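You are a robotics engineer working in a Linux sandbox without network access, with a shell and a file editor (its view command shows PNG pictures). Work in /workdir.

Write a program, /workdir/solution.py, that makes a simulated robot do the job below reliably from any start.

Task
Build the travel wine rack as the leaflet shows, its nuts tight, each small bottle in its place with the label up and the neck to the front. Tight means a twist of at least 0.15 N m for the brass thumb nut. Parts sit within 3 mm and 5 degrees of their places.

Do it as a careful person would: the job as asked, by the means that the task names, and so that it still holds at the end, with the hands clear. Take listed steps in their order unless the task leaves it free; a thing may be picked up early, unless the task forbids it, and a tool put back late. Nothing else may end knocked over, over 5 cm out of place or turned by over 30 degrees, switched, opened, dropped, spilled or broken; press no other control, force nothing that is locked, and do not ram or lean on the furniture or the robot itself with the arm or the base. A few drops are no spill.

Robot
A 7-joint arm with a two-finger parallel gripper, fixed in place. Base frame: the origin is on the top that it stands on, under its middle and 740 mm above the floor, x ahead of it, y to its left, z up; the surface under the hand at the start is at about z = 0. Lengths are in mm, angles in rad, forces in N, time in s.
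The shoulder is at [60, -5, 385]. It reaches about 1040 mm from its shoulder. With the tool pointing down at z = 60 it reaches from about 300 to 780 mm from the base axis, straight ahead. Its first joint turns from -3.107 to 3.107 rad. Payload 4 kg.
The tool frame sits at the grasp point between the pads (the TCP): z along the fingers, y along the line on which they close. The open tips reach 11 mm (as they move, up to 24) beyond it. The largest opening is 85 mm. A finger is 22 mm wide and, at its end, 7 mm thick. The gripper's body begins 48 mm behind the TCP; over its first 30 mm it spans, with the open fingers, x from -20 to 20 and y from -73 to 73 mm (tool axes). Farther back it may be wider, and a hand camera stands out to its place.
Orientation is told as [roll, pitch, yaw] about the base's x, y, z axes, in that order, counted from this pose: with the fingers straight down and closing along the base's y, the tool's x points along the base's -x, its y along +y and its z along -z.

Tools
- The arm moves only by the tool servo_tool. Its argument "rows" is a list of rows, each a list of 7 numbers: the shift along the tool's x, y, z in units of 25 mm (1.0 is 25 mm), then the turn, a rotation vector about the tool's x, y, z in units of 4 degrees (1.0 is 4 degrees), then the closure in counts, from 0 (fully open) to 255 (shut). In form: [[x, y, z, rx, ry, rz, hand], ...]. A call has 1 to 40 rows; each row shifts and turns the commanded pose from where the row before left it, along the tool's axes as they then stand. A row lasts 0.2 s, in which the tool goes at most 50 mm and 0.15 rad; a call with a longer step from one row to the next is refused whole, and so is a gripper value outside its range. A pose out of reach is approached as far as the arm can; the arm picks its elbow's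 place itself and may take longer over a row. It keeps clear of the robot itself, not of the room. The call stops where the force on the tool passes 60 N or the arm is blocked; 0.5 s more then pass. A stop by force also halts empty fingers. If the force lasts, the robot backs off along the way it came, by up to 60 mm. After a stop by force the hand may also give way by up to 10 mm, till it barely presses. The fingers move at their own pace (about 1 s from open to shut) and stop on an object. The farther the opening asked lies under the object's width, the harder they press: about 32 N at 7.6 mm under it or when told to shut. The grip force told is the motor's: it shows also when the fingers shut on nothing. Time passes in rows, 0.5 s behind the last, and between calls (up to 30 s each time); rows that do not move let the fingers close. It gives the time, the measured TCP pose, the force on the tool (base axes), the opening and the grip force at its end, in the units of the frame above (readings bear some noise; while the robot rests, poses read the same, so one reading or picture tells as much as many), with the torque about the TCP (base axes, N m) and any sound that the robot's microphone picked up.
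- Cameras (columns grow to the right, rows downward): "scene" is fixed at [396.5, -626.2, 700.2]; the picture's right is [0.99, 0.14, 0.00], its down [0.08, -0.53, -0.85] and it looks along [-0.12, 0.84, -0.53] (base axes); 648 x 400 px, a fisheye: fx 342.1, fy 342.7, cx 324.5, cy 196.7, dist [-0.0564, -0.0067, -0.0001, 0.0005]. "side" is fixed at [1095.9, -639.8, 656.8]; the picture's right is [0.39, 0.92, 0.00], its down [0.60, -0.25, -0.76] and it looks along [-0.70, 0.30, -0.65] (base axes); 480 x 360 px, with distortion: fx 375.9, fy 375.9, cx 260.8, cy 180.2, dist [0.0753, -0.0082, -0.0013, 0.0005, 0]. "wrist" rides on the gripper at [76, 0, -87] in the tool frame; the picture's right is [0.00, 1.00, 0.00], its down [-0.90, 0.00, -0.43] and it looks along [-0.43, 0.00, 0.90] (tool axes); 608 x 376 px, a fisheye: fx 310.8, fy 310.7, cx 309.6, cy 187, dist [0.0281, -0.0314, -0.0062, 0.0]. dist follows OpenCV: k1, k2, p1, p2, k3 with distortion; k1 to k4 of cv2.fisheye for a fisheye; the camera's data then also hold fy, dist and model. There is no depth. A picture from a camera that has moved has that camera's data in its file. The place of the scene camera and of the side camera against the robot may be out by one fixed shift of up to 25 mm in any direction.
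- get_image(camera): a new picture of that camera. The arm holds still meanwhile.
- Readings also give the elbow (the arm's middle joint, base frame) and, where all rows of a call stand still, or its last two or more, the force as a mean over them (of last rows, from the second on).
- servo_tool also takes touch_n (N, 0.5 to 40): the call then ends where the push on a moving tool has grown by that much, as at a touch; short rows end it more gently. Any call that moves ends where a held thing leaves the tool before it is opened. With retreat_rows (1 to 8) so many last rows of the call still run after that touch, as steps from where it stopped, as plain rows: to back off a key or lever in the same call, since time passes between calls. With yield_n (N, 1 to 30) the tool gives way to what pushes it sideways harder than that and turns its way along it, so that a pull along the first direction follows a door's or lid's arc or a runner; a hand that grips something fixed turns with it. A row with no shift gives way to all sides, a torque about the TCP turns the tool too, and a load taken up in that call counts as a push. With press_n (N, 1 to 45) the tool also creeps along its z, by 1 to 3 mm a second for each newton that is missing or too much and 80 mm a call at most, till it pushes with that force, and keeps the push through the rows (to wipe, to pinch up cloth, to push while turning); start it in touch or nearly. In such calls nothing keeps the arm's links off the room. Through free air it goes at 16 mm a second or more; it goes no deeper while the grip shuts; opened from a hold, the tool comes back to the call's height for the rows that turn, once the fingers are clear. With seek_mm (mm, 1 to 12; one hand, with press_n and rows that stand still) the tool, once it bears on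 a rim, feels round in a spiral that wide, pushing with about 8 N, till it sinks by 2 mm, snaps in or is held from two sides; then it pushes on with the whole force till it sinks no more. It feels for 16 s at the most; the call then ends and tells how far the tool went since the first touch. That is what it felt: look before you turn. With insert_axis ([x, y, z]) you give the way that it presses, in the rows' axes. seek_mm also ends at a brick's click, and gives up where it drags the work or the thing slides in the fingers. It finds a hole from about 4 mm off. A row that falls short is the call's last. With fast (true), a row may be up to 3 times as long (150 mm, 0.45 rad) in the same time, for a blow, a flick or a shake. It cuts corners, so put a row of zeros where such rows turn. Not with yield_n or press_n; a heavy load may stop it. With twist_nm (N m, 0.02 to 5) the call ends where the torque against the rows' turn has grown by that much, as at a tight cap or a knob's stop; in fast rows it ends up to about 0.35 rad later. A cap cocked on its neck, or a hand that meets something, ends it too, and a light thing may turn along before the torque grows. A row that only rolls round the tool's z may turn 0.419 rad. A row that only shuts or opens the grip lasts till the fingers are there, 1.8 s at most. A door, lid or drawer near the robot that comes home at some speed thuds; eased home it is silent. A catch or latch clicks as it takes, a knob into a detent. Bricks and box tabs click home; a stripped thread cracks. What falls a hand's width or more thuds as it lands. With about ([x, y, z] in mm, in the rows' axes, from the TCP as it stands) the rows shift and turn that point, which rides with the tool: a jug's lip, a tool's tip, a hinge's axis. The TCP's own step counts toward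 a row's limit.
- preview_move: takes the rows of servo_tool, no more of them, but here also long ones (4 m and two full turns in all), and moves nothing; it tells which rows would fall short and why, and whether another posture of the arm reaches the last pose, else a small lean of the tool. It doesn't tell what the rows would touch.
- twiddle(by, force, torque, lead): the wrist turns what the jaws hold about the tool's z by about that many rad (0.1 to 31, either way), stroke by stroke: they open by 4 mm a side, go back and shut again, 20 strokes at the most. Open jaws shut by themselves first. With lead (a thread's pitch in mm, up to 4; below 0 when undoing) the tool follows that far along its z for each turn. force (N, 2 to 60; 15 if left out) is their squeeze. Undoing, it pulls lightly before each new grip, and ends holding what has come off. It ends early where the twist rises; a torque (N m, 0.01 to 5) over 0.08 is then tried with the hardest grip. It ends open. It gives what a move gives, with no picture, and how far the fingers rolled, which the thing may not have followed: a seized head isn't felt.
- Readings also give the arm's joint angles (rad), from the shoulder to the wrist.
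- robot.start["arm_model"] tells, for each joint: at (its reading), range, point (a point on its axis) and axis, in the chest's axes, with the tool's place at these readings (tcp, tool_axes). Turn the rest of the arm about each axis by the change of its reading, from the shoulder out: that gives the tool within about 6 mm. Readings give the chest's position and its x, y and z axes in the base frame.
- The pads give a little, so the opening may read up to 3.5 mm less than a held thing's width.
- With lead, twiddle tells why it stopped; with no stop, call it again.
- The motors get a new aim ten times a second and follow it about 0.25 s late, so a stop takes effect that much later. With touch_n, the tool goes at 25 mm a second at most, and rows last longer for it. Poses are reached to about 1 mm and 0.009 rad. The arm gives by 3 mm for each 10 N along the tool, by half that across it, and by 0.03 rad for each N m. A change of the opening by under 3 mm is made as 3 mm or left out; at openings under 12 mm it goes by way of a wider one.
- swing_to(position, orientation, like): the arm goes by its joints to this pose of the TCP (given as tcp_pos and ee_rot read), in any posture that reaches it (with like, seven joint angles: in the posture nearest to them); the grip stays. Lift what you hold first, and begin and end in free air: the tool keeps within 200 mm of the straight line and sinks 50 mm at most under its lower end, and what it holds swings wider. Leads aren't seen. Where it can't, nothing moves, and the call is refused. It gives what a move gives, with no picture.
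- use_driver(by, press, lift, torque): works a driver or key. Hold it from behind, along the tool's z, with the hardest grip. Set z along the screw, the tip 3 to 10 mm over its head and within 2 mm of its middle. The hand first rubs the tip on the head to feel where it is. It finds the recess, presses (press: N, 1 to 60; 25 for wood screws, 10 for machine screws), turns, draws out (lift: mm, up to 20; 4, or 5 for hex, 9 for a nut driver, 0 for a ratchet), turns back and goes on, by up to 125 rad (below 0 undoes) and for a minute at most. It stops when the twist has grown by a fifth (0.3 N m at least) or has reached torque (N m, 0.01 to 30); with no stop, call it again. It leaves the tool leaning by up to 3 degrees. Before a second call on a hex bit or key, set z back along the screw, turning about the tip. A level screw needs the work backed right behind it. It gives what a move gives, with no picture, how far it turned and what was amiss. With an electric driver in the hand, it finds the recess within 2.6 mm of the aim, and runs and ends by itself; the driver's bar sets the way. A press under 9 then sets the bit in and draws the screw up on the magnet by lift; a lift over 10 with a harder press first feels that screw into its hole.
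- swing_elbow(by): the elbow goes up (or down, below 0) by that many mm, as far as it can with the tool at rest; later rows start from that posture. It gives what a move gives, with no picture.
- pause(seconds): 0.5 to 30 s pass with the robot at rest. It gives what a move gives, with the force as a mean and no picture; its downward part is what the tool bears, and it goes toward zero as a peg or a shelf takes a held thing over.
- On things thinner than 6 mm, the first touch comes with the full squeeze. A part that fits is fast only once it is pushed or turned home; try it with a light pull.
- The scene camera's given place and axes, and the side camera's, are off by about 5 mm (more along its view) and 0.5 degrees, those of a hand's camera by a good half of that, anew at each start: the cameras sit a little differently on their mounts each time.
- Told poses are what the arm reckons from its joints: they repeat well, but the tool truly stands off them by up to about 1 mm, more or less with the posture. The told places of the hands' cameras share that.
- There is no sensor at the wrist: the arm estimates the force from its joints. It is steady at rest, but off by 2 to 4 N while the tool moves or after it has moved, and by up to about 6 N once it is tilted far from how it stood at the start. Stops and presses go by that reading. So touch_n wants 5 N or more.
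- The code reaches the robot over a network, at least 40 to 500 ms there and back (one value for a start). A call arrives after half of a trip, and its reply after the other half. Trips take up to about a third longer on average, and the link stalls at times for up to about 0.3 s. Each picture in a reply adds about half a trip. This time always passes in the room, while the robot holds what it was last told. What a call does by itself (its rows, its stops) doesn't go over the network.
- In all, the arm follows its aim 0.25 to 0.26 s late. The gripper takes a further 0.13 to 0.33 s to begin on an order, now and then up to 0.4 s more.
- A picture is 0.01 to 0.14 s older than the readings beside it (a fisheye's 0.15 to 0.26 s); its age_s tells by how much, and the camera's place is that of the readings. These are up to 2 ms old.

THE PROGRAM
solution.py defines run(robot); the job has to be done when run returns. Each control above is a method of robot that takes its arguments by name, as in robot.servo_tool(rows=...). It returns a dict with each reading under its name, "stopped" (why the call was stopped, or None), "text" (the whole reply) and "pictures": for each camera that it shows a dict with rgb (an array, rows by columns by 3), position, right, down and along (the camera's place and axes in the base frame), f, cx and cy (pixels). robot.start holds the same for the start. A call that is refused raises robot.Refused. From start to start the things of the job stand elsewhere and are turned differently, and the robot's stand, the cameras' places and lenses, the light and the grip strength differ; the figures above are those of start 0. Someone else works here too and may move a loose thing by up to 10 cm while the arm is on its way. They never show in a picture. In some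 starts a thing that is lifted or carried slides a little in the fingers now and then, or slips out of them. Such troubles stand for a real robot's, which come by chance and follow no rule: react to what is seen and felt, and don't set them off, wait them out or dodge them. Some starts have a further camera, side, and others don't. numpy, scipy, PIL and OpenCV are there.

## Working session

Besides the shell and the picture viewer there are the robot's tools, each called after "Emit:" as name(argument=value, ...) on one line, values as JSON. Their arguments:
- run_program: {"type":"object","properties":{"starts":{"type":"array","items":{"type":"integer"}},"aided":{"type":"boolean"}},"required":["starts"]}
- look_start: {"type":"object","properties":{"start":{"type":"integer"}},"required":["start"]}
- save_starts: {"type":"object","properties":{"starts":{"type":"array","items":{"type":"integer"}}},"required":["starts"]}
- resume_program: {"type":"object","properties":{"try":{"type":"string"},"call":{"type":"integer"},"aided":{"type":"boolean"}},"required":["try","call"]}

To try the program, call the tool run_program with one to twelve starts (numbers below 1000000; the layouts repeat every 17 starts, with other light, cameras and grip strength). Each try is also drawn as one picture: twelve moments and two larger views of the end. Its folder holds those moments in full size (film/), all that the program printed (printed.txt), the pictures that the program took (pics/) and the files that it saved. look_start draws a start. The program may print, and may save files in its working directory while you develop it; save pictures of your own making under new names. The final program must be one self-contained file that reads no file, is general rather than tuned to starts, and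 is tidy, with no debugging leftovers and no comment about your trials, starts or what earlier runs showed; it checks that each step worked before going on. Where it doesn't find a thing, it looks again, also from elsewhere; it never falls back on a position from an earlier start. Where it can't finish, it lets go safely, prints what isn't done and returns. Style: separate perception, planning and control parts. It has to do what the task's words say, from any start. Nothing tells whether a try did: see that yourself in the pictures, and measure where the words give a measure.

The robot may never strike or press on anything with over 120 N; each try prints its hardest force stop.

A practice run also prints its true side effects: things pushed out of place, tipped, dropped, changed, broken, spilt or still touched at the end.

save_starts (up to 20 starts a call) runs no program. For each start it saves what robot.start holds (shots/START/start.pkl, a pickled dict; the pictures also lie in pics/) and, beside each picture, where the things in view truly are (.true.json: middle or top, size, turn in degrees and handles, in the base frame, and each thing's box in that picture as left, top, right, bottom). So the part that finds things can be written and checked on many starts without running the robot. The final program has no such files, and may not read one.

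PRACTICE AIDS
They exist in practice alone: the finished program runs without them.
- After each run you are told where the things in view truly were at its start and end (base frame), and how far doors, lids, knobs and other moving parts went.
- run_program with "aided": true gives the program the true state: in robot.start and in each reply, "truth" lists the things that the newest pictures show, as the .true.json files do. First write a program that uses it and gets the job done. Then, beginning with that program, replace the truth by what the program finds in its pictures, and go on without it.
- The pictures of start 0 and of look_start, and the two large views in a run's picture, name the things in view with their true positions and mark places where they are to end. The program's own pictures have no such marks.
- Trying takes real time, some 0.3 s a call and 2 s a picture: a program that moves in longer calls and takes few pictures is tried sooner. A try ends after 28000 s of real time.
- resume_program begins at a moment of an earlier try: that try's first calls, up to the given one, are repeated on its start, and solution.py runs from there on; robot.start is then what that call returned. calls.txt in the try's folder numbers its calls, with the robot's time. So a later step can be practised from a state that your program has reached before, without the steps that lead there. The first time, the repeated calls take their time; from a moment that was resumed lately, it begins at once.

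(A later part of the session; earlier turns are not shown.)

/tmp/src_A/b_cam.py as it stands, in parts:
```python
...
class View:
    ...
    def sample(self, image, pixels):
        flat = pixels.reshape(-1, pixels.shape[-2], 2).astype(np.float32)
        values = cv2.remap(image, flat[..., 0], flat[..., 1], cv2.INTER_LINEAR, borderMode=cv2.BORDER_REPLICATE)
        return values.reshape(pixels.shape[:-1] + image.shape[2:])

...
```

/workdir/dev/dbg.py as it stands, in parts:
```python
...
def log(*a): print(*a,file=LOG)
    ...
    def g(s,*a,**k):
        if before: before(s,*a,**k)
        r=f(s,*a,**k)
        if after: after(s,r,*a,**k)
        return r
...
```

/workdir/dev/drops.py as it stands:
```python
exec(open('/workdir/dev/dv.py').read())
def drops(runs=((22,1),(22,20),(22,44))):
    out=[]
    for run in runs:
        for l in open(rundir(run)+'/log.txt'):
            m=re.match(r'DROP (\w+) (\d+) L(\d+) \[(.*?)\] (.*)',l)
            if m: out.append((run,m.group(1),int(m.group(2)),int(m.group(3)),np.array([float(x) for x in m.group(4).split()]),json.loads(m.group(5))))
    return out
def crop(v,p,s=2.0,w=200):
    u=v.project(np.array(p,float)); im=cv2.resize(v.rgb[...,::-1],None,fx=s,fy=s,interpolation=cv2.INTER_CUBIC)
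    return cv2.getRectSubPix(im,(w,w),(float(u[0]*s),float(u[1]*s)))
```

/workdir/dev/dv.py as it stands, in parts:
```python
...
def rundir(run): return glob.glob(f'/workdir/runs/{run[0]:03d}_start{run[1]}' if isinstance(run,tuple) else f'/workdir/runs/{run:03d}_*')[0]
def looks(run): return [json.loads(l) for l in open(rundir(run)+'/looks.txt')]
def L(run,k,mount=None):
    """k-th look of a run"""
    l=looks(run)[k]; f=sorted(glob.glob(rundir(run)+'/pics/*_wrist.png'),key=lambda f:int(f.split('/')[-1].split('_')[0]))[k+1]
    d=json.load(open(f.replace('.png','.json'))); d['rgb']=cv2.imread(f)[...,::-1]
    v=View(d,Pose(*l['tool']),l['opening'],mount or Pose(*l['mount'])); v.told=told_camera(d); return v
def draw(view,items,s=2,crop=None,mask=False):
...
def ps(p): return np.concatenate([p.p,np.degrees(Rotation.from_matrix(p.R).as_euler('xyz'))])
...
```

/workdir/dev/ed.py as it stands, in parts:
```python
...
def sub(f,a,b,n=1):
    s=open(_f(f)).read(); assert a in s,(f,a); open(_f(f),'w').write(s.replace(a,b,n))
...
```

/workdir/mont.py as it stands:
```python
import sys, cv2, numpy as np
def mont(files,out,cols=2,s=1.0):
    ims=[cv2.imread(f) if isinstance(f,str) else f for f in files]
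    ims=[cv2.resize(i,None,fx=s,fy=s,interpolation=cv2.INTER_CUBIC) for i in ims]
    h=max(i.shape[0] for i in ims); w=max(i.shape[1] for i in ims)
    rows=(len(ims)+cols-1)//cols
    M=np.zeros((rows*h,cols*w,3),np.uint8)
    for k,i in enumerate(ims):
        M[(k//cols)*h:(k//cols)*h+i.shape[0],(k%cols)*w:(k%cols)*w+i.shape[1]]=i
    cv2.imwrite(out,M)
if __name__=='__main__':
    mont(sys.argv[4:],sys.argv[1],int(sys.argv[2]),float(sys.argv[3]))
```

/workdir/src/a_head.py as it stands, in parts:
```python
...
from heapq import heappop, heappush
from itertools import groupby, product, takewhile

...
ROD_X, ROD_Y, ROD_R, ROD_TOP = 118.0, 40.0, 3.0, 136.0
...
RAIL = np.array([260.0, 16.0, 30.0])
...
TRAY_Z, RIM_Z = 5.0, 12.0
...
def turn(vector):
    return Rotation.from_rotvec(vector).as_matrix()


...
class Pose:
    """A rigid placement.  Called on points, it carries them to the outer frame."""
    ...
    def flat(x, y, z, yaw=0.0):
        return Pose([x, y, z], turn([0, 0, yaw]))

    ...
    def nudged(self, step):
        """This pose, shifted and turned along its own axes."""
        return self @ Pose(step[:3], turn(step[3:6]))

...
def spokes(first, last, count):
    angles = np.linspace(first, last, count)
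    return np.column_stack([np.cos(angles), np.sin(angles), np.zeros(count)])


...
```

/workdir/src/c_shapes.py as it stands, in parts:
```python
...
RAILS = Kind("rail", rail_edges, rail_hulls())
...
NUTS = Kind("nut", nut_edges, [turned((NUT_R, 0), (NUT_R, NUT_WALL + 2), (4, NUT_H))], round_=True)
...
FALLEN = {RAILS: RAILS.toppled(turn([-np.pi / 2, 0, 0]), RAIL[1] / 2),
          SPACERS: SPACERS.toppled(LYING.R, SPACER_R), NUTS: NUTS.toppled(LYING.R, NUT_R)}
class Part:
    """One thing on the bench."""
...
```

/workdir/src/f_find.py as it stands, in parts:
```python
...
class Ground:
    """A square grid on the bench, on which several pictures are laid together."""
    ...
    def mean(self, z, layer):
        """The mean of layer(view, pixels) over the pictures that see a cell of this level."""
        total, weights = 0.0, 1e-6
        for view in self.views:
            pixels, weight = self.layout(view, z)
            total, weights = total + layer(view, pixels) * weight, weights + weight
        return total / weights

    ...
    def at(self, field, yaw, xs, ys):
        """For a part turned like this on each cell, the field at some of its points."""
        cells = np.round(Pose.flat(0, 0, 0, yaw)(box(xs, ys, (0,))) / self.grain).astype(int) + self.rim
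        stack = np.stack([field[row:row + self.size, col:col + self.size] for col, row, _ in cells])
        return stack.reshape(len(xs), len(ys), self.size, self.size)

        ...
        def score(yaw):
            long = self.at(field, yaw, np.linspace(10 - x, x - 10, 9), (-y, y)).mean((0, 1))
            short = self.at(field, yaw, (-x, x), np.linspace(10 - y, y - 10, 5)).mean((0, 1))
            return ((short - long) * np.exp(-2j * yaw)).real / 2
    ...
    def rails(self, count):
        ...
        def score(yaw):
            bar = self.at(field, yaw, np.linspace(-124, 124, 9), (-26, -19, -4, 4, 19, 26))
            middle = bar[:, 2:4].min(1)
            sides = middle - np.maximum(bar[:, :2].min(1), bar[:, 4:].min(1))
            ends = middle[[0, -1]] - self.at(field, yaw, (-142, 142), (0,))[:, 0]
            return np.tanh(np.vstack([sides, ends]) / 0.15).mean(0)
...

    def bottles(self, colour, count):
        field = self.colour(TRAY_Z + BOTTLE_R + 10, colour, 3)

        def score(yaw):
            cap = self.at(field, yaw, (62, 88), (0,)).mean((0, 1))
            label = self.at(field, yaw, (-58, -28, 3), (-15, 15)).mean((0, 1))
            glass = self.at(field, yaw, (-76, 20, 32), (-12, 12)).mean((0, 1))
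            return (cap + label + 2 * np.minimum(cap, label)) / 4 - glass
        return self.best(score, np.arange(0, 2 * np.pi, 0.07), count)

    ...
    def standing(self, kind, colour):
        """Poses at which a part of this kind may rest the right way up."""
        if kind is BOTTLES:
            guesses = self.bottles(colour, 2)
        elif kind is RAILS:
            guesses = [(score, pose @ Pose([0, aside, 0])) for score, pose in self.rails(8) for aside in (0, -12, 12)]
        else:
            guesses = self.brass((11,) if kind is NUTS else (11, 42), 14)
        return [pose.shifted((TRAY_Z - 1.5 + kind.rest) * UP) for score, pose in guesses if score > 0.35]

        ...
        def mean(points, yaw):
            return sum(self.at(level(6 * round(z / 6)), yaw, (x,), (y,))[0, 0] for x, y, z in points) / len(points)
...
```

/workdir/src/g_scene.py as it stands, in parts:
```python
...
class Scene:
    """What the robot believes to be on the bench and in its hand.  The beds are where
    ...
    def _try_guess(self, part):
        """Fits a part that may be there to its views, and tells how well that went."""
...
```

View /workdir/v/m.png

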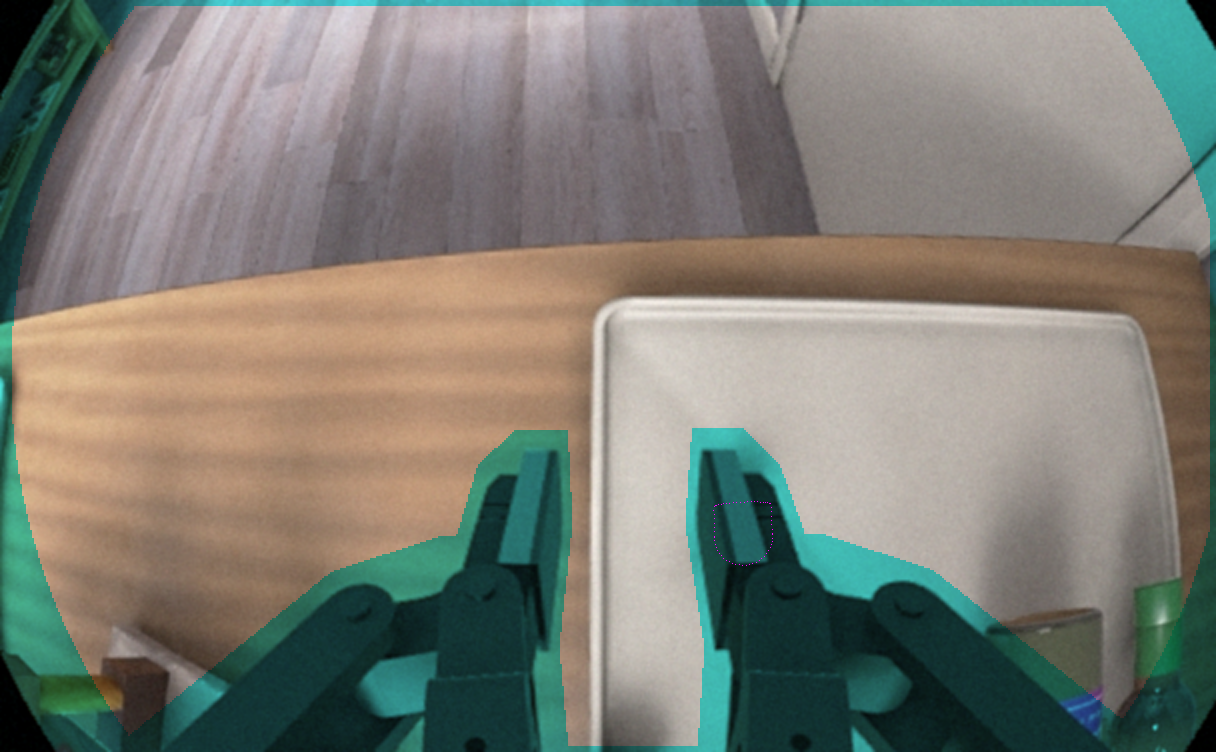

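```bash
cd /workdir; cat > /tmp/a.py <<'E'
exec(open('/workdir/dev/dv.py').read())
ims=[]
for k in (1228,1229,1230,1231):
    v=L(25,k); p=Pose([217,-331,20],turn([0,0,np.radians(-4)])@turn([0,np.radians(-41),0]))
    ims.append(draw(v,[(FALLEN[NUTS].outline,p)],3,crop=300))
top=np.hstack(ims)
ims=[]
for k in (35,36,37,38):
    v=L(25,k); ims.append(cv2.resize(v.rgb[...,::-1],(600,371)))
cv2.imwrite('/workdir/v/m.png',np.vstack([top,np.hstack(ims[:2]),np.hstack(ims[2:])]))
E
OMP_NUM_THREADS=1 python3 /tmp/a.py; grep -n "^find" runs/025_start1/log.txt | head -12 | cut -c1-150; cat dev/r1.py; cat dev/f3.py
```

```text
34:find L13 [413 -226 0] missing spacer nut spacer nut spacer nut spacer nut | 
46:find L17 [64 -341 20] missing white yellow purple rail spacer nut rail spacer nut | 
62:find L21 [749 -338 20] missing  | 
83:find L28 [731 -409 5] missing  | 
106:find L35 [78 -412 5] missing rail | 
109:find L39 [103 -344 16] missing rail | 
114:find L43 [78 -443 5] missing rail | 
116:find L49 [186 -285 10] missing rail | 
117:find L55 [22 -271 30] missing rail | 
121:find L61 [413 -226 0] missing rail | 
125:find L67 [632 -276 10] missing rail | 
127:find L73 [731 -455 5] missing rail | 
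exec(open('/workdir/dev/dv.py').read())
CASES=[((20,131),27,[101.9,-461.7]),((20,134),27,[124,-462]),((20,132),35,[107,-407]),((16,102),83,[681,-409]),((20,130),76,[0,-409]),((20,134),81,[712,-463])]
for run,k,c in CASES:
    views=[L(run,k+i) for i in range(4)]; sc=Scene(); g=Ground(views,c,240,2.0); print(run)
    for s,p in g.rails(5):
        o=[]
        for dy in (0,-12,12):
            f=sc._try_guess(RAILS,p.nudged([0,dy,0,0,0,0]),views); o.append('%s q%.2f'%(ps(f.pose)[[0,1,2,5]].round(0),f.quality))
            if f.quality>.62: o[-1]+=' '+' '.join('%s%.1f'%x for x in sorted(f.shares.items()))
        if s>.25: print('  %.2f'%s,ps(p)[[0,1,5]].round(0),'|'.join(o))
exec(open('/workdir/dev/drops.py').read())
D=drops(); ALLK=(*STANDING,*FALLEN.values())
S=[(d[0],d[3],d[4]) for d in D]+[((20,146),68,np.array([98,-242,5.])),((20,127),163,np.array([562,-301,5.]))]
S+=[(r,k,np.array(c+[5.])) for r,k,c in [((20,131),27,[101.9,-461.7]),((20,134),27,[124,-462]),((20,132),35,[107,-407]),((16,102),83,[681,-409]),((20,130),76,[0,-409])]]
for i in [int(a) for a in sys.argv[1:]] or range(len(S)):
    run,n,c=S[i]; views=[L(run,n+j) for j in range(4)]; sc=Scene(); t=time.time(); Q={}
    tg=sc._try_guess
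    def f(p): Q[p]=tg(p); return Q[p]
    sc._try_guess=f
    sc.find_parts(views,c,240,ALLK)
    near=[p for p in sc.parts if p.kind is not BOTTLES]
    rej=max([(q,p.kind.name) for p,q in Q.items() if p not in sc.parts and p.kind is not BOTTLES and not sc._crowded(p)])
    print(i,D[i][1] if i<len(D) else run,'%.0fs'%(time.time()-t),' '.join('%s%.0f'%(p.kind.name[0],100*Q[p]) for p in near if not p.fallen),'|',' '.join('%s q%.2f %s'%(p.kind.name[7:],Q[p],ps(p.pose).round(0).astype(int)) for p in near if p.fallen),'| rej %.2f %s'%rej,flush=True)
```

View /workdir/v/m.png

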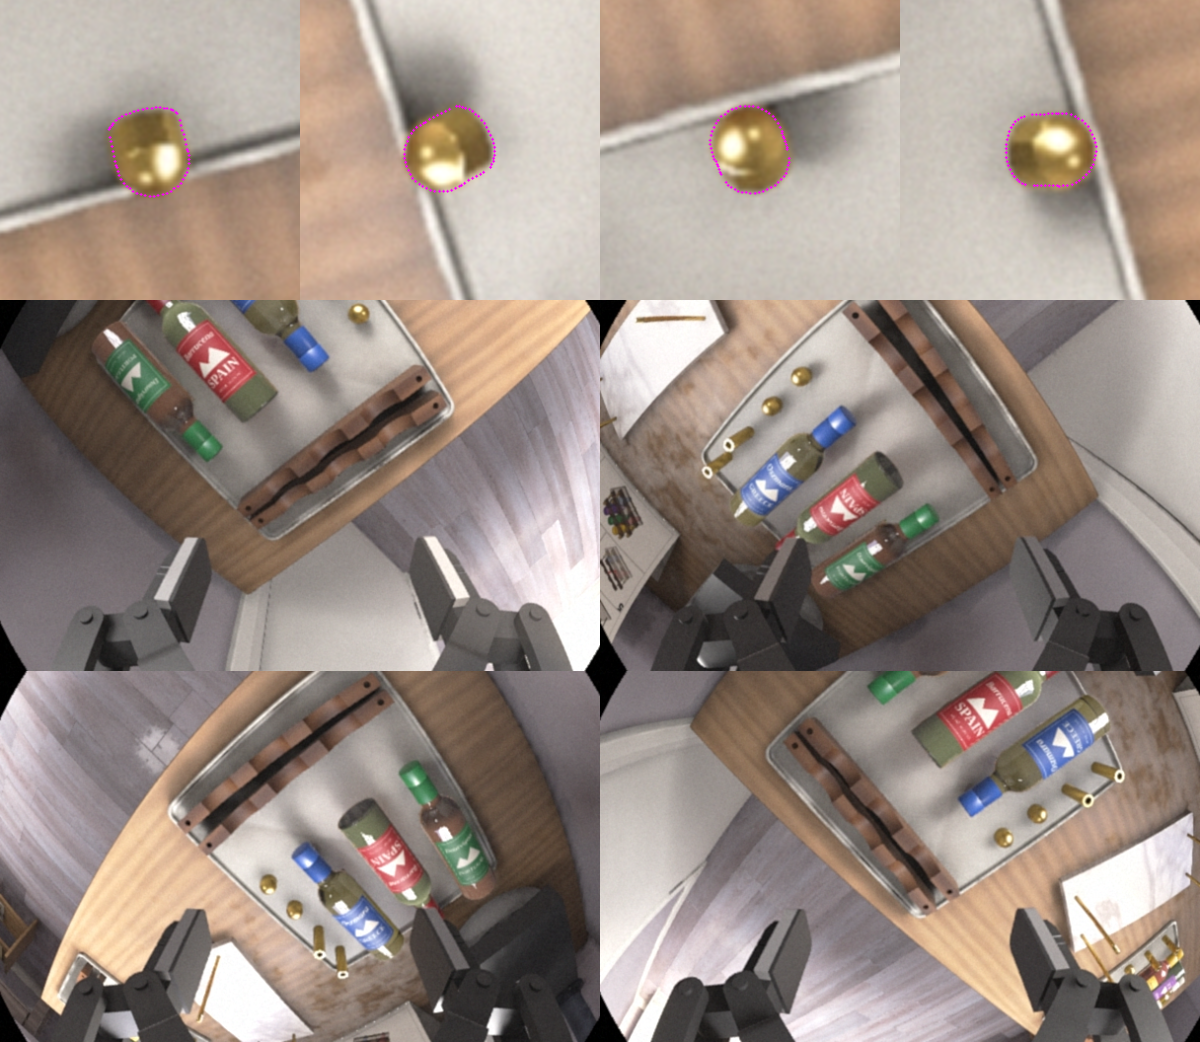

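```bash
cd /workdir; cat > dev/r1.py <<'E'
exec(open('/workdir/dev/dv.py').read())
CASES=[((25,1),35,[78,-412]),((25,1),39,[103,-344]),((25,1),149,[78,-443]),((25,1),205,[78,-443]),((25,1),257,[78,-443])]
for run,k,c in CASES:
    views=[L(run,k+i) for i in range(4)]; sc=Scene(); g=Ground(views,c,240,2.0); print(run,k)
    for s,p in g.rails(5)+[(9,Pose.flat(76,-466,0,0))]:
        o=[]
        for dy in (0,-12,12):
            pt=Part(RAILS,p.nudged([0,dy,3.5,0,0,0]),None,views); q=sc._try_guess(pt); o.append('%s q%.2f'%(ps(pt.pose)[[0,1,2,5]].round(0),q))
        if s>.25: print('  %.2f'%s,ps(p)[[0,1,5]].round(0),'|'.join(o))
E
OMP_NUM_THREADS=1 python3 dev/r1.py
```

```text
(25, 1) 35
  0.44 [  80. -450.    0.] [  78. -443.    5.   -3.] q0.92|[  77. -460.    5.   -3.] q0.54|[  78. -443.    5.   -3.] q0.92
  0.43 [  28. -298.  176.] [  26. -297.    5.  174.] q0.31|[  33. -282.    5.  178.] q0.30|[  31. -306.    5.  175.] q0.33
  0.43 [  60. -300.  176.] [  61. -307.    0.  174.] q0.33|[  60. -280.    5.  177.] q0.30|[  60. -309.    0.  174.] q0.33
  0.40 [ 232. -330.  166.] [ 240. -334.    5.  167.] q0.36|[ 243. -316.    5.  164.] q0.34|[ 232. -349.    5.  166.] q0.35
  0.40 [  64. -514.  176.] [  70. -518.    0.  176.] q0.42|[  70. -495.    5.  176.] q0.41|[  63. -517.    0.  176.] q0.43
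  9.00 [  76. -466.    0.] [  77. -460.    5.   -3.] q0.53|[  75. -487.    5.    1.] q0.40|[  77. -460.    5.   -3.] q0.53
(25, 1) 39
  0.50 [ 303. -346.  164.] [ 305. -344.    0.  164.] q0.40|[ 305. -343.    0.  164.] q0.42|[ 304. -349.    0.  164.] q0.39
  0.48 [ 101. -284.   96.] [  95. -273.    0.   99.] q0.30|[ 123. -288.    5.   98.] q0.33|[  80. -280.    5.   99.] q0.34
  0.47 [  61. -306.  178.] [  60. -303.    0.  178.] q0.31|[  60. -289.    5.  177.] q0.26|[  55. -314.    5.  177.] q0.32
  0.44 [  77. -450.    0.] [  78. -443.    5.   -3.] q0.92|[  76. -460.    5.   -3.] q0.46|[  78. -443.    5.   -3.] q0.92
  0.44 [ 105. -150.   84.] [ 110. -141.    0.   86.] q0.26|[ 124. -154.    0.   87.] q0.40|[  92. -142.    5.   82.] q0.33
  9.00 [  76. -466.    0.] [  76. -460.    5.   -3.] q0.46|[  75. -482.    5.   -1.] q0.44|[  78. -443.    5.   -3.] q0.92
(25, 1) 149
  0.50 [ 306. -349.  164.] [ 306. -348.    5.  163.] q0.41|[ 300. -335.    5.  165.] q0.34|[ 304. -353.    0.  165.] q0.43
  0.43 [  64. -515.  176.] [  75. -517.    0.  177.] q0.48|[  74. -509.    5.  177.] q0.56|[  57. -517.    5.  176.] q0.35
  0.41 [ 278. -365.  176.] [ 274. -364.    5.  179.] q0.35|[ 265. -358.    5.  173.] q0.32|[ 291. -369.    0. -180.] q0.38
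  0.41 [  28. -295.  176.] [  29. -297.    5.  177.] q0.28|[  29. -283.    5. -180.] q0.32|[  31. -313.    5.  179.] q0.33
  0.40 [ 234. -327.  162.] [ 241. -334.    0.  163.] q0.35|[ 236. -323.    0.  158.] q0.37|[ 241. -334.    0.  163.] q0.34
  9.00 [  76. -466.    0.] [  76. -462.    5.   -2.] q0.46|[  76. -487.    5.    3.] q0.35|[  77. -459.    5.   -3.] q0.52
(25, 1) 205
  0.48 [ 298. -347.  164.] [ 303. -348.    0.  164.] q0.41|[ 305. -346.    5.  163.] q0.40|[ 301. -351.    0.  165.] q0.41
  0.43 [  66. -515.  176.] [  72. -517.    5.  177.] q0.46|[  73. -509.    5.  177.] q0.56|[  72. -517.    5.  176.] q0.41
  0.42 [ 276. -367.  178.] [ 286. -364.    5. -179.] q0.35|[ 263. -349.    0.  176.] q0.33|[ 278. -371.    5. -179.] q0.32
  0.41 [  28. -297.  176.] [  26. -296.    5.  177.] q0.29|[  30. -281.    5.  177.] q0.31|[  31. -309.    0.  175.] q0.32
  0.40 [ 276. -341.  162.] [ 280. -346.    5.  165.] q0.34|[ 266. -335.    5.  160.] q0.39|[ 270. -345.    5.  164.] q0.37
  9.00 [  76. -466.    0.] [  76. -462.    5.   -2.] q0.43|[  76. -472.    5.   -4.] q0.39|[  77. -460.    5.   -3.] q0.51
(25, 1) 257
  0.46 [ 298. -347.  164.] [ 304. -348.    0.  165.] q0.39|[ 306. -346.    5.  163.] q0.36|[ 297. -350.    5.  165.] q0.41
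  0.43 [  64. -515.  176.] [  75. -517.    0.  177.] q0.49|[  73. -509.    5.  177.] q0.58|[  66. -517.    5.  177.] q0.46
  0.41 [ 276. -367.  178.] [ 286. -365.    5. -178.] q0.38|[ 262. -362.    0. -180.] q0.36|[ 290. -371.    0. -178.] q0.39
  0.39 [  28. -295.  176.] [  26. -298.    5.  178.] q0.32|[  32. -281.    5.  178.] q0.29|[  31. -312.    0.  179.] q0.33
  0.39 [ 190. -259.   88.] [ 198. -251.    5.   89.] q0.38|[ 212. -244.    5.   90.] q0.45|[ 187. -248.    0.   91.] q0.41
  9.00 [  76. -466.    0.] [  77. -460.    5.   -3.] q0.51|[  75. -487.    5.    3.] q0.35|[  77. -460.    5.   -3.] q0.51
```

```bash
cd /workdir; cat dev/ed.py; cat > dev/r2.py <<'E'
exec(open('/workdir/dev/dv.py').read())
CASES=[((25,1),35,[78,-412]),((25,1),39,[103,-344]),((25,1),149,[78,-443]),((25,1),205,[78,-443]),((25,1),257,[78,-443]),((20,131),27,[101.9,-461.7]),((20,134),27,[124,-462]),((20,132),35,[107,-407]),((16,102),83,[681,-409]),((20,130),76,[0,-409]),((20,134),81,[712,-463])]
def holes(self,count):
    def dark(view,pixels):
        light=np.log(view.channels[...,0]+12)
        around=cv2.morphologyEx(light,cv2.MORPH_CLOSE,np.ones((9,9),np.uint8))
        return view.sample(cv2.GaussianBlur(around-light,(0,0),1),pixels)
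    field=self.mean(TRAY_Z+RAIL[2]-1,dark).astype(np.float32)
    ring=np.max([np.roll(field,np.round(6.5*s[:2]/self.grain).astype(int),(0,1)) for s in spokes(0,2*np.pi,13)[1:]],0)
    field=ndimage.maximum_filter(field-ring,3)
    self.f=field
    return self.best(lambda yaw:self.at(field,yaw,(-ROD_X,ROD_X),(0,)).min((0,1)),np.arange(0,np.pi,0.02),count)
import re
src=open('/workdir/src/f_find.py').read()
def best(self, score, yaws, count):
    top, turn_at = np.full((self.size,) * 2, -np.inf), np.zeros((self.size,) * 2)
    for yaw in yaws:
        value = score(yaw)
        turn_at[value > top] = yaw
        top = np.maximum(top, value)
    cells = np.argwhere((top >= ndimage.maximum_filter(top, int(24 / self.grain) | 1)) & (top > 0.02))
    cells = sorted(map(tuple, cells), key=lambda cell: -top[cell])[:count]
    return [(top[cell], Pose.flat(*self.xy[self.rim + cell[0], self.rim + cell[1]], 0, turn_at[cell])) for cell in cells]
Ground.best=best
ims=[]
for run,k,c in CASES:
    views=[L(run,k+i) for i in range(4)]; sc=Scene(); g=Ground(views,c,240,2.0); print(run,k)
    o=[]
    for s,p in holes(g,6):
        pt=Part(RAILS,p.nudged([0,0,3.5,0,0,0]),None,views); q=sc._try_guess(pt); o.append('%.2f %s>%s q%.2f'%(s,ps(p)[[0,1,5]].round(0),ps(pt.pose)[[0,1,5]].round(0),q))
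    print('\n'.join('   '+x for x in o))
    ims.append(np.clip(g.f*600+60,0,255).astype(np.uint8)[::-1])
cv2.imwrite('/workdir/v/m.png',np.vstack([np.hstack(ims[:3]),np.hstack(ims[5:8])]))
E
OMP_NUM_THREADS=1 python3 dev/r2.py | sed 's/  */ /g'
```

```text
def _f(f): return '/workdir/src/'+f+('' if f.endswith('.py') else '.py')
def sub(f,a,b,n=1):
    s=open(_f(f)).read(); assert a in s,(f,a); open(_f(f),'w').write(s.replace(a,b,n))
def between(f,a,b,new):
    s=open(_f(f)).read(); i=s.index(a); j=s.index(b,i) if b else len(s); open(_f(f),'w').write(s[:i]+new+s[j:])
(25, 1) 35
 0.65 [ 74. -474. 173.]>[ 76. -471. 173.] q0.95
 0.65 [ 76. -474. 173.]>[ 76. -471. 173.] q0.95
 0.65 [ 78. -474. 173.]>[ 76. -471. 173.] q0.95
 0.65 [ 74. -472. 173.]>[ 76. -471. 173.] q0.95
 0.65 [ 76. -472. 172.]>[ 76. -471. 173.] q0.95
 0.65 [ 78. -472. 173.]>[ 76. -471. 173.] q0.95
(25, 1) 39
 0.59 [ 197. -370. 87.]>[ 207. -373. 86.] q0.39
 0.59 [ 199. -370. 87.]>[ 209. -372. 87.] q0.42
 0.59 [ 201. -370. 88.]>[ 209. -365. 86.] q0.42
 0.59 [ 197. -368. 87.]>[ 207. -373. 86.] q0.39
 0.59 [ 199. -368. 87.]>[ 209. -360. 86.] q0.42
 0.59 [ 201. -368. 88.]>[ 210. -363. 87.] q0.44
(25, 1) 149
 0.64 [ 74. -475. 173.]>[ 76. -472. 174.] q0.95
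 0.64 [ 76. -475. 173.]>[ 76. -472. 174.] q0.95
 0.64 [ 78. -475. 173.]>[ 76. -472. 174.] q0.95
 0.64 [ 74. -473. 173.]>[ 76. -472. 174.] q0.95
 0.64 [ 76. -473. 172.]>[ 76. -472. 174.] q0.95
 0.64 [ 78. -473. 173.]>[ 76. -472. 174.] q0.95
(25, 1) 205
 0.69 [ 74. -475. 173.]>[ 76. -472. 174.] q0.95
 0.69 [ 76. -475. 173.]>[ 76. -472. 174.] q0.95
 0.69 [ 78. -475. 173.]>[ 76. -472. 174.] q0.95
 0.69 [ 74. -473. 173.]>[ 76. -472. 174.] q0.95
 0.69 [ 76. -473. 172.]>[ 76. -472. 174.] q0.95
 0.69 [ 78. -473. 173.]>[ 76. -472. 174.] q0.95
(25, 1) 257
 0.72 [ 74. -475. 173.]>[ 75. -472. 174.] q0.94
 0.72 [ 76. -475. 173.]>[ 75. -472. 174.] q0.94
 0.72 [ 78. -475. 173.]>[ 75. -472. 174.] q0.94
 0.72 [ 74. -473. 172.]>[ 75. -472. 174.] q0.94
 0.72 [ 76. -473. 172.]>[ 75. -472. 174.] q0.94
 0.72 [ 78. -473. 173.]>[ 75. -472. 174.] q0.94
(20, 131) 27
 0.75 [ 94. -434. 0.]>[ 96. -432. -1.] q0.92
 0.75 [ 96. -434. 0.]>[ 96. -432. -1.] q0.92
 0.75 [ 98. -434. 0.]>[ 96. -432. -1.] q0.92
 0.75 [ 94. -432. 0.]>[ 96. -432. -1.] q0.92
 0.75 [ 96. -432. 0.]>[ 96. -432. -1.] q0.92
 0.75 [ 98. -432. 0.]>[ 96. -432. -1.] q0.92
(20, 134) 27
 0.71 [ 118. -434. 2.]>[ 121. -432. 2.] q0.94
 0.71 [ 120. -434. 2.]>[ 121. -432. 2.] q0.94
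 0.71 [ 122. -434. 2.]>[ 121. -432. 2.] q0.94
 0.71 [ 118. -432. 2.]>[ 121. -432. 2.] q0.94
 0.71 [ 120. -432. 2.]>[ 121. -432. 2.] q0.94
 0.71 [ 122. -432. 2.]>[ 121. -432. 2.] q0.94
(20, 132) 35
 0.60 [ 107. -431. 3.]>[ 110. -429. 3.] q0.96
 0.60 [ 109. -431. 3.]>[ 110. -429. 3.] q0.96
 0.60 [ 111. -431. 3.]>[ 110. -429. 3.] q0.96
 0.60 [ 107. -429. 3.]>[ 110. -429. 3.] q0.96
 0.60 [ 109. -429. 3.]>[ 110. -429. 3.] q0.96
 0.60 [ 111. -429. 3.]>[ 110. -429. 3.] q0.96
(16, 102) 83
 0.66 [ 683. -453. 5.]>[ 682. -462. 0.] q0.91
 0.66 [ 683. -451. 5.]>[ 684. -446. 0.] q0.60
 0.66 [ 683. -441. 179.]>[ 685. -439. 179.] q0.91
 0.66 [ 685. -441. 179.]>[ 685. -439. 179.] q0.92
 0.66 [ 687. -441. 179.]>[ 685. -439. 179.] q0.91
 0.66 [ 683. -439. 0.]>[ 685. -439. -1.] q0.91
(20, 130) 76
 0.65 [ -2. -465. 0.]>[ 0. -463. -0.] q0.98
 0.65 [ 0. -465. 0.]>[ 0. -463. -0.] q0.98
 0.65 [ 2. -465. 0.]>[ 0. -463. -0.] q0.98
 0.65 [ -2. -463. 0.]>[ 0. -463. -0.] q0.98
 0.65 [ 0. -463. 0.]>[ 0. -463. -0.] q0.98
 0.65 [ 2. -463. 0.]>[ 0. -463. -0.] q0.98
(20, 134) 81
 0.71 [ 790. -465. 0.]>[ 790. -463. -0.] q0.96
 0.71 [ 792. -465. 0.]>[ 790. -463. -0.] q0.96
 0.71 [ 790. -463. 0.]>[ 790. -463. -0.] q0.96
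 0.71 [ 792. -463. 0.]>[ 790. -463. -0.] q0.96
 0.71 [ 790. -461. 0.]>[ 790. -463. -0.] q0.96
 0.71 [ 792. -461. 0.]>[ 790. -463. -0.] q0.96
```

```bash
cd /workdir; cat > /tmp/a.py <<'E'
exec(open('/workdir/dev/ed.py').read())
sub('f_find','''    def bottles(self, colour, count):''','''    def hole_pairs(self, count):
        """The poses of rails that would account for two small dark spots."""
        def dark(view, pixels):
            light = np.log(view.channels[..., 0] + 12)
            filled = cv2.morphologyEx(light, cv2.MORPH_CLOSE, np.ones((9, 9), np.uint8))
            return view.sample(cv2.GaussianBlur(filled - light, (0, 0), 1), pixels)
        field = self.mean(TRAY_Z + RAIL[2] - 1, dark)
        ring = np.round(6.5 * spokes(0, 2 * np.pi, 13)[1:, :2] / self.grain).astype(int)
        field = field - np.max([np.roll(field, shift, (0, 1)) for shift in ring], 0)
        peaks = (field >= ndimage.maximum_filter(field, 5)) & (field > 0.08)
        pairs = [(min(first, second), Pose.flat(*(a + b) / 2, 0, np.arctan2(*(b - a)[::-1])))
                 for (first, a), (second, b) in combinations(zip(field[peaks], self.xy[peaks]), 2)
                 if abs(np.linalg.norm(b - a) - 2 * ROD_X) < 6]
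        return [pose for _, pose in sorted(pairs, key=lambda pair: -pair[0])[:count]]

    def bottles(self, colour, count):''')
sub('f_find','''[(score, pose @ Pose([0, aside, 0])) for score, pose in self.rails(8) for aside in (0, -12, 12)]''','''self.rails(6) + [(1, pose) for pose in self.hole_pairs(12)]''')
sub('a_head','import groupby,','import combinations, groupby,')
E
python3 /tmp/a.py; cat > dev/r2.py <<'E'
exec(open('/workdir/dev/dv.py').read())
CASES=[((25,1),35,[78,-412]),((25,1),39,[103,-344]),((25,1),149,[78,-443]),((25,1),205,[78,-443]),((25,1),257,[78,-443]),((20,131),27,[101.9,-461.7]),((20,134),27,[124,-462]),((20,132),35,[107,-407]),((16,102),83,[681,-409]),((20,130),76,[0,-409]),((20,134),81,[712,-463])]
for s in (120,122,123,124,126,127,129,130,131,132,133,134,135,146):
    try: f=[l for l in open(rundir((20,s))+'/log.txt') if l.startswith('find')][:3]
    except Exception: continue
    for l in f:
        m=re.match(r'find L(\d+) \[(-?\d+) (-?\d+)',l); CASES.append(((20,s),int(m[1]),[int(m[2]),int(m[3])],540 if l is f[0] else 240))
for run,k,c,*h in CASES:
    half=h[0] if h else 240
    views=[L(run,k+i) for i in range(4)]; sc=Scene(); g=Ground(views,c,half,max(2,half/160)); t=time.time()
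    P=g.hole_pairs(12); t=time.time()-t
    o=[]
    for p in P:
        pt=Part(RAILS,p.nudged([0,0,3.5,0,0,0]),None,views); q=sc._try_guess(pt); o.append('%.0f'%(100*q))
    o2=[]
    for s,p in g.rails(6):
        pt=Part(RAILS,p.nudged([0,0,3.5,0,0,0]),None,views); q=sc._try_guess(pt); o2.append('%.0f'%(100*q))
    print(run,k,half,'%.1fs'%t,' '.join(o),'|',' '.join(o2))
E
OMP_NUM_THREADS=1 python3 dev/r2.py | sed 's/  */ /g'
```

```text
Traceback (most recent call last):
  File "/workdir/dev/r2.py", line 7, in <module>
    m=re.match(r'find L(\d+) \[(-?\d+) (-?\d+)',l); CASES.append(((20,s),int(m[1]),[int(m[2]),int(m[3])],540 if l is f[0] else 240))
                                                                             ~^^^
TypeError: 'NoneType' object is not subscriptable
```

```bash
cd /workdir; grep ^find runs/020_start131/log.txt | head -3; cat > /tmp/a.py <<'E'
s=open('/workdir/dev/r2.py').read()
a=s.index('for s in (120'); b=s.index('for run,k,c,*h')
s=s[:a]+'''for d in sorted(glob.glob('/workdir/runs/020_*')):
    s=int(d.split('start')[1]); lk=looks((20,s)); Z=[l['tool'][0] for l in lk]
    near=[i for i in range(len(Z)-3) if all(abs(Z[i+j][2]-255)<2 and np.linalg.norm(np.subtract(Z[i+j],Z[i]))<5 for j in range(4))][:2]
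    CASES+=[((20,s),i,Z[i][:2]) for i in near]
    CASES.append(((20,s),4,Z[4][:2],540))
'''+s[b:]
open('/workdir/dev/r2.py','w').write(s)
E
python3 /tmp/a.py; OMP_NUM_THREADS=1 python3 dev/r2.py | sed 's/  */ /g'
```

```text
find [415.0 -271.0 0.0] missing [('spacer', None), ('nut', None), ('spacer', None), ('nut', None), ('spacer', None), ('nut', None), ('rail', None), ('spacer', None), ('nut', None)]
find [84.8 -337.8 19.7] missing [('bottle', 'white'), ('bottle', 'yellow'), ('bottle', 'purple'), ('rail', None), ('spacer', None), ('nut', None), ('rail', None), ('spacer', None), ('nut', None)]
find [752.4 -303.7 23.4] missing []
(25, 1) 35 240 0.1s 95 49 46 92 44 37 45 39 37 34 31 31 | 92 31 33 36 42 34
(25, 1) 39 240 0.1s 39 92 47 42 92 42 35 40 36 28 30 29 | 40 30 31 92 26 28
(25, 1) 149 240 0.1s 95 45 42 92 48 45 31 35 40 38 41 36 | 41 48 35 28 35 40
(25, 1) 205 240 0.1s 95 44 37 92 41 37 32 39 31 38 25 37 | 41 46 35 29 34 33
(25, 1) 257 240 0.1s 94 41 41 92 45 40 31 32 42 36 34 25 | 39 49 38 32 38 31
(20, 131) 27 240 0.1s 92 33 93 48 41 30 25 25 32 31 31 35 | 56 35 42 30 42 44
(20, 134) 27 240 0.1s 94 44 92 34 37 43 41 34 35 38 39 41 | 33 62 34 27 47 43
(20, 132) 35 240 0.1s 96 32 39 26 25 35 25 36 31 24 33 25 | 96 40 77 74 28 72
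(16, 102) 83 240 0.1s 44 92 91 92 24 26 25 23 25 22 28 27 | 60 46 34 32 28 28
(20, 130) 76 240 0.1s 98 22 91 18 31 26 22 26 29 29 26 25 | 35 23 25 91 18 36
(20, 134) 81 240 0.1s 96 44 99 43 42 42 41 32 36 39 40 43 | 99 96 58 54 54 76
(20, 120) 17 240 0.1s 96 97 26 28 35 22 25 32 28 23 26 31 | 96 97 46 39 39 36
(20, 120) 21 240 0.1s 93 31 33 34 29 29 37 31 32 27 28 26 | 93 42 95 71 67 62
(20, 120) 4 540 0.1s 39 34 28 37 38 32 16 42 31 41 30 35 | 89 93 40 53 58 38
(20, 122) 17 240 0.1s 96 96 24 31 25 27 26 29 26 25 28 22 | 96 96 28 47 45 50
(20, 122) 21 240 0.1s 93 26 33 30 28 30 27 28 34 31 34 28 | 93 33 90 38 37 43
(20, 122) 4 540 0.1s 28 15 19 13 42 28 13 24 34 29 35 37 | 94 43 88 90 51 63
(20, 123) 17 240 0.1s 89 24 19 25 25 28 29 27 25 38 24 20 | 30 89 38 33 37 36
(20, 123) 21 240 0.1s 93 98 35 33 32 32 30 26 29 31 34 23 | 98 93 46 44 32 68
(20, 123) 4 540 0.1s 27 18 18 14 29 44 19 26 25 24 41 33 | 51 97 46 54 46 89
(20, 126) 17 240 0.1s 95 96 32 36 37 27 34 30 34 40 38 29 | 96 95 75 76 71 73
(20, 126) 4 540 0.1s 47 89 44 30 43 38 43 44 42 45 35 43 | 91 89 57 95 60 60
(20, 127) 17 240 0.1s 92 97 34 37 22 21 30 20 29 28 35 27 | 97 92 47 45 38 70
(20, 127) 21 240 0.1s 96 99 31 27 29 29 30 23 26 22 22 31 | 96 99 45 50 39 74
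(20, 127) 4 540 0.1s 44 41 39 44 29 12 44 22 42 45 31 15 | 52 97 62 97 89 56
(20, 130) 17 240 0.1s 96 93 25 29 29 42 21 27 23 26 28 30 | 24 23 25 96 18 18
(20, 130) 21 240 0.1s 94 97 33 28 31 26 29 26 32 35 29 23 | 93 29 25 25 29 24
(20, 130) 4 540 0.1s 93 39 31 22 16 90 38 14 23 33 41 22 | 44 45 36 93 43 44
(20, 131) 17 240 0.1s 98 97 28 30 32 34 21 26 27 32 34 34 | 98 97 57 45 38 73
(20, 131) 27 240 0.1s 92 33 93 49 39 32 25 25 29 34 34 26 | 56 35 42 31 44 49
(20, 131) 4 540 0.1s 97 26 31 32 34 41 40 90 31 27 42 28 | 94 90 90 91 51 52
(20, 132) 19 240 0.1s 33 97 96 29 29 96 30 29 33 23 29 32 | 96 97 46 72 42 71
(20, 132) 23 240 0.1s 93 97 31 31 27 27 23 24 29 34 28 32 | 93 96 44 41 43 72
(20, 132) 4 540 0.1s 93 23 35 35 32 36 26 28 34 22 37 26 | 93 95 52 95 95 69
(20, 133) 17 240 0.1s 96 94 33 30 36 36 34 33 31 32 34 38 | 96 94 48 52 46 52
(20, 133) 36 240 0.1s 92 99 32 39 31 36 40 26 31 29 32 38 | 92 99 46 58 44 78
(20, 133) 4 540 0.1s 33 89 42 37 41 40 41 46 33 33 37 38 | 89 90 89 49 74 76
(20, 134) 17 240 0.1s 97 96 33 34 34 34 30 30 35 38 34 32 | 97 96 63 41 48 63
(20, 134) 21 240 0.1s 98 98 46 36 40 47 34 26 38 35 37 32 | 58 98 50 42 50 50
(20, 134) 4 540 0.1s 36 43 42 46 44 47 54 97 35 33 37 43 | 93 96 58 56 97 52
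(20, 135) 17 240 0.1s 97 98 38 44 39 44 44 36 39 40 34 36 | 97 98 53 60 46 76
(20, 135) 21 240 0.1s 96 98 42 35 29 36 35 39 40 38 39 38 | 98 96 50 49 52 86
(20, 135) 4 540 0.1s 42 36 34 45 40 35 94 43 41 36 34 54 | 95 61 61 97 97 96
(20, 146) 17 240 0.1s 97 97 35 34 31 36 35 38 37 42 38 35 | 98 97 51 58 57 73
(20, 146) 21 240 0.1s 95 97 33 36 29 38 33 33 38 41 40 36 | 95 97 49 50 57 77
(20, 146) 4 540 0.1s 46 42 97 43 46 92 89 51 36 41 37 33 | 89 92 65 92 78 95
```

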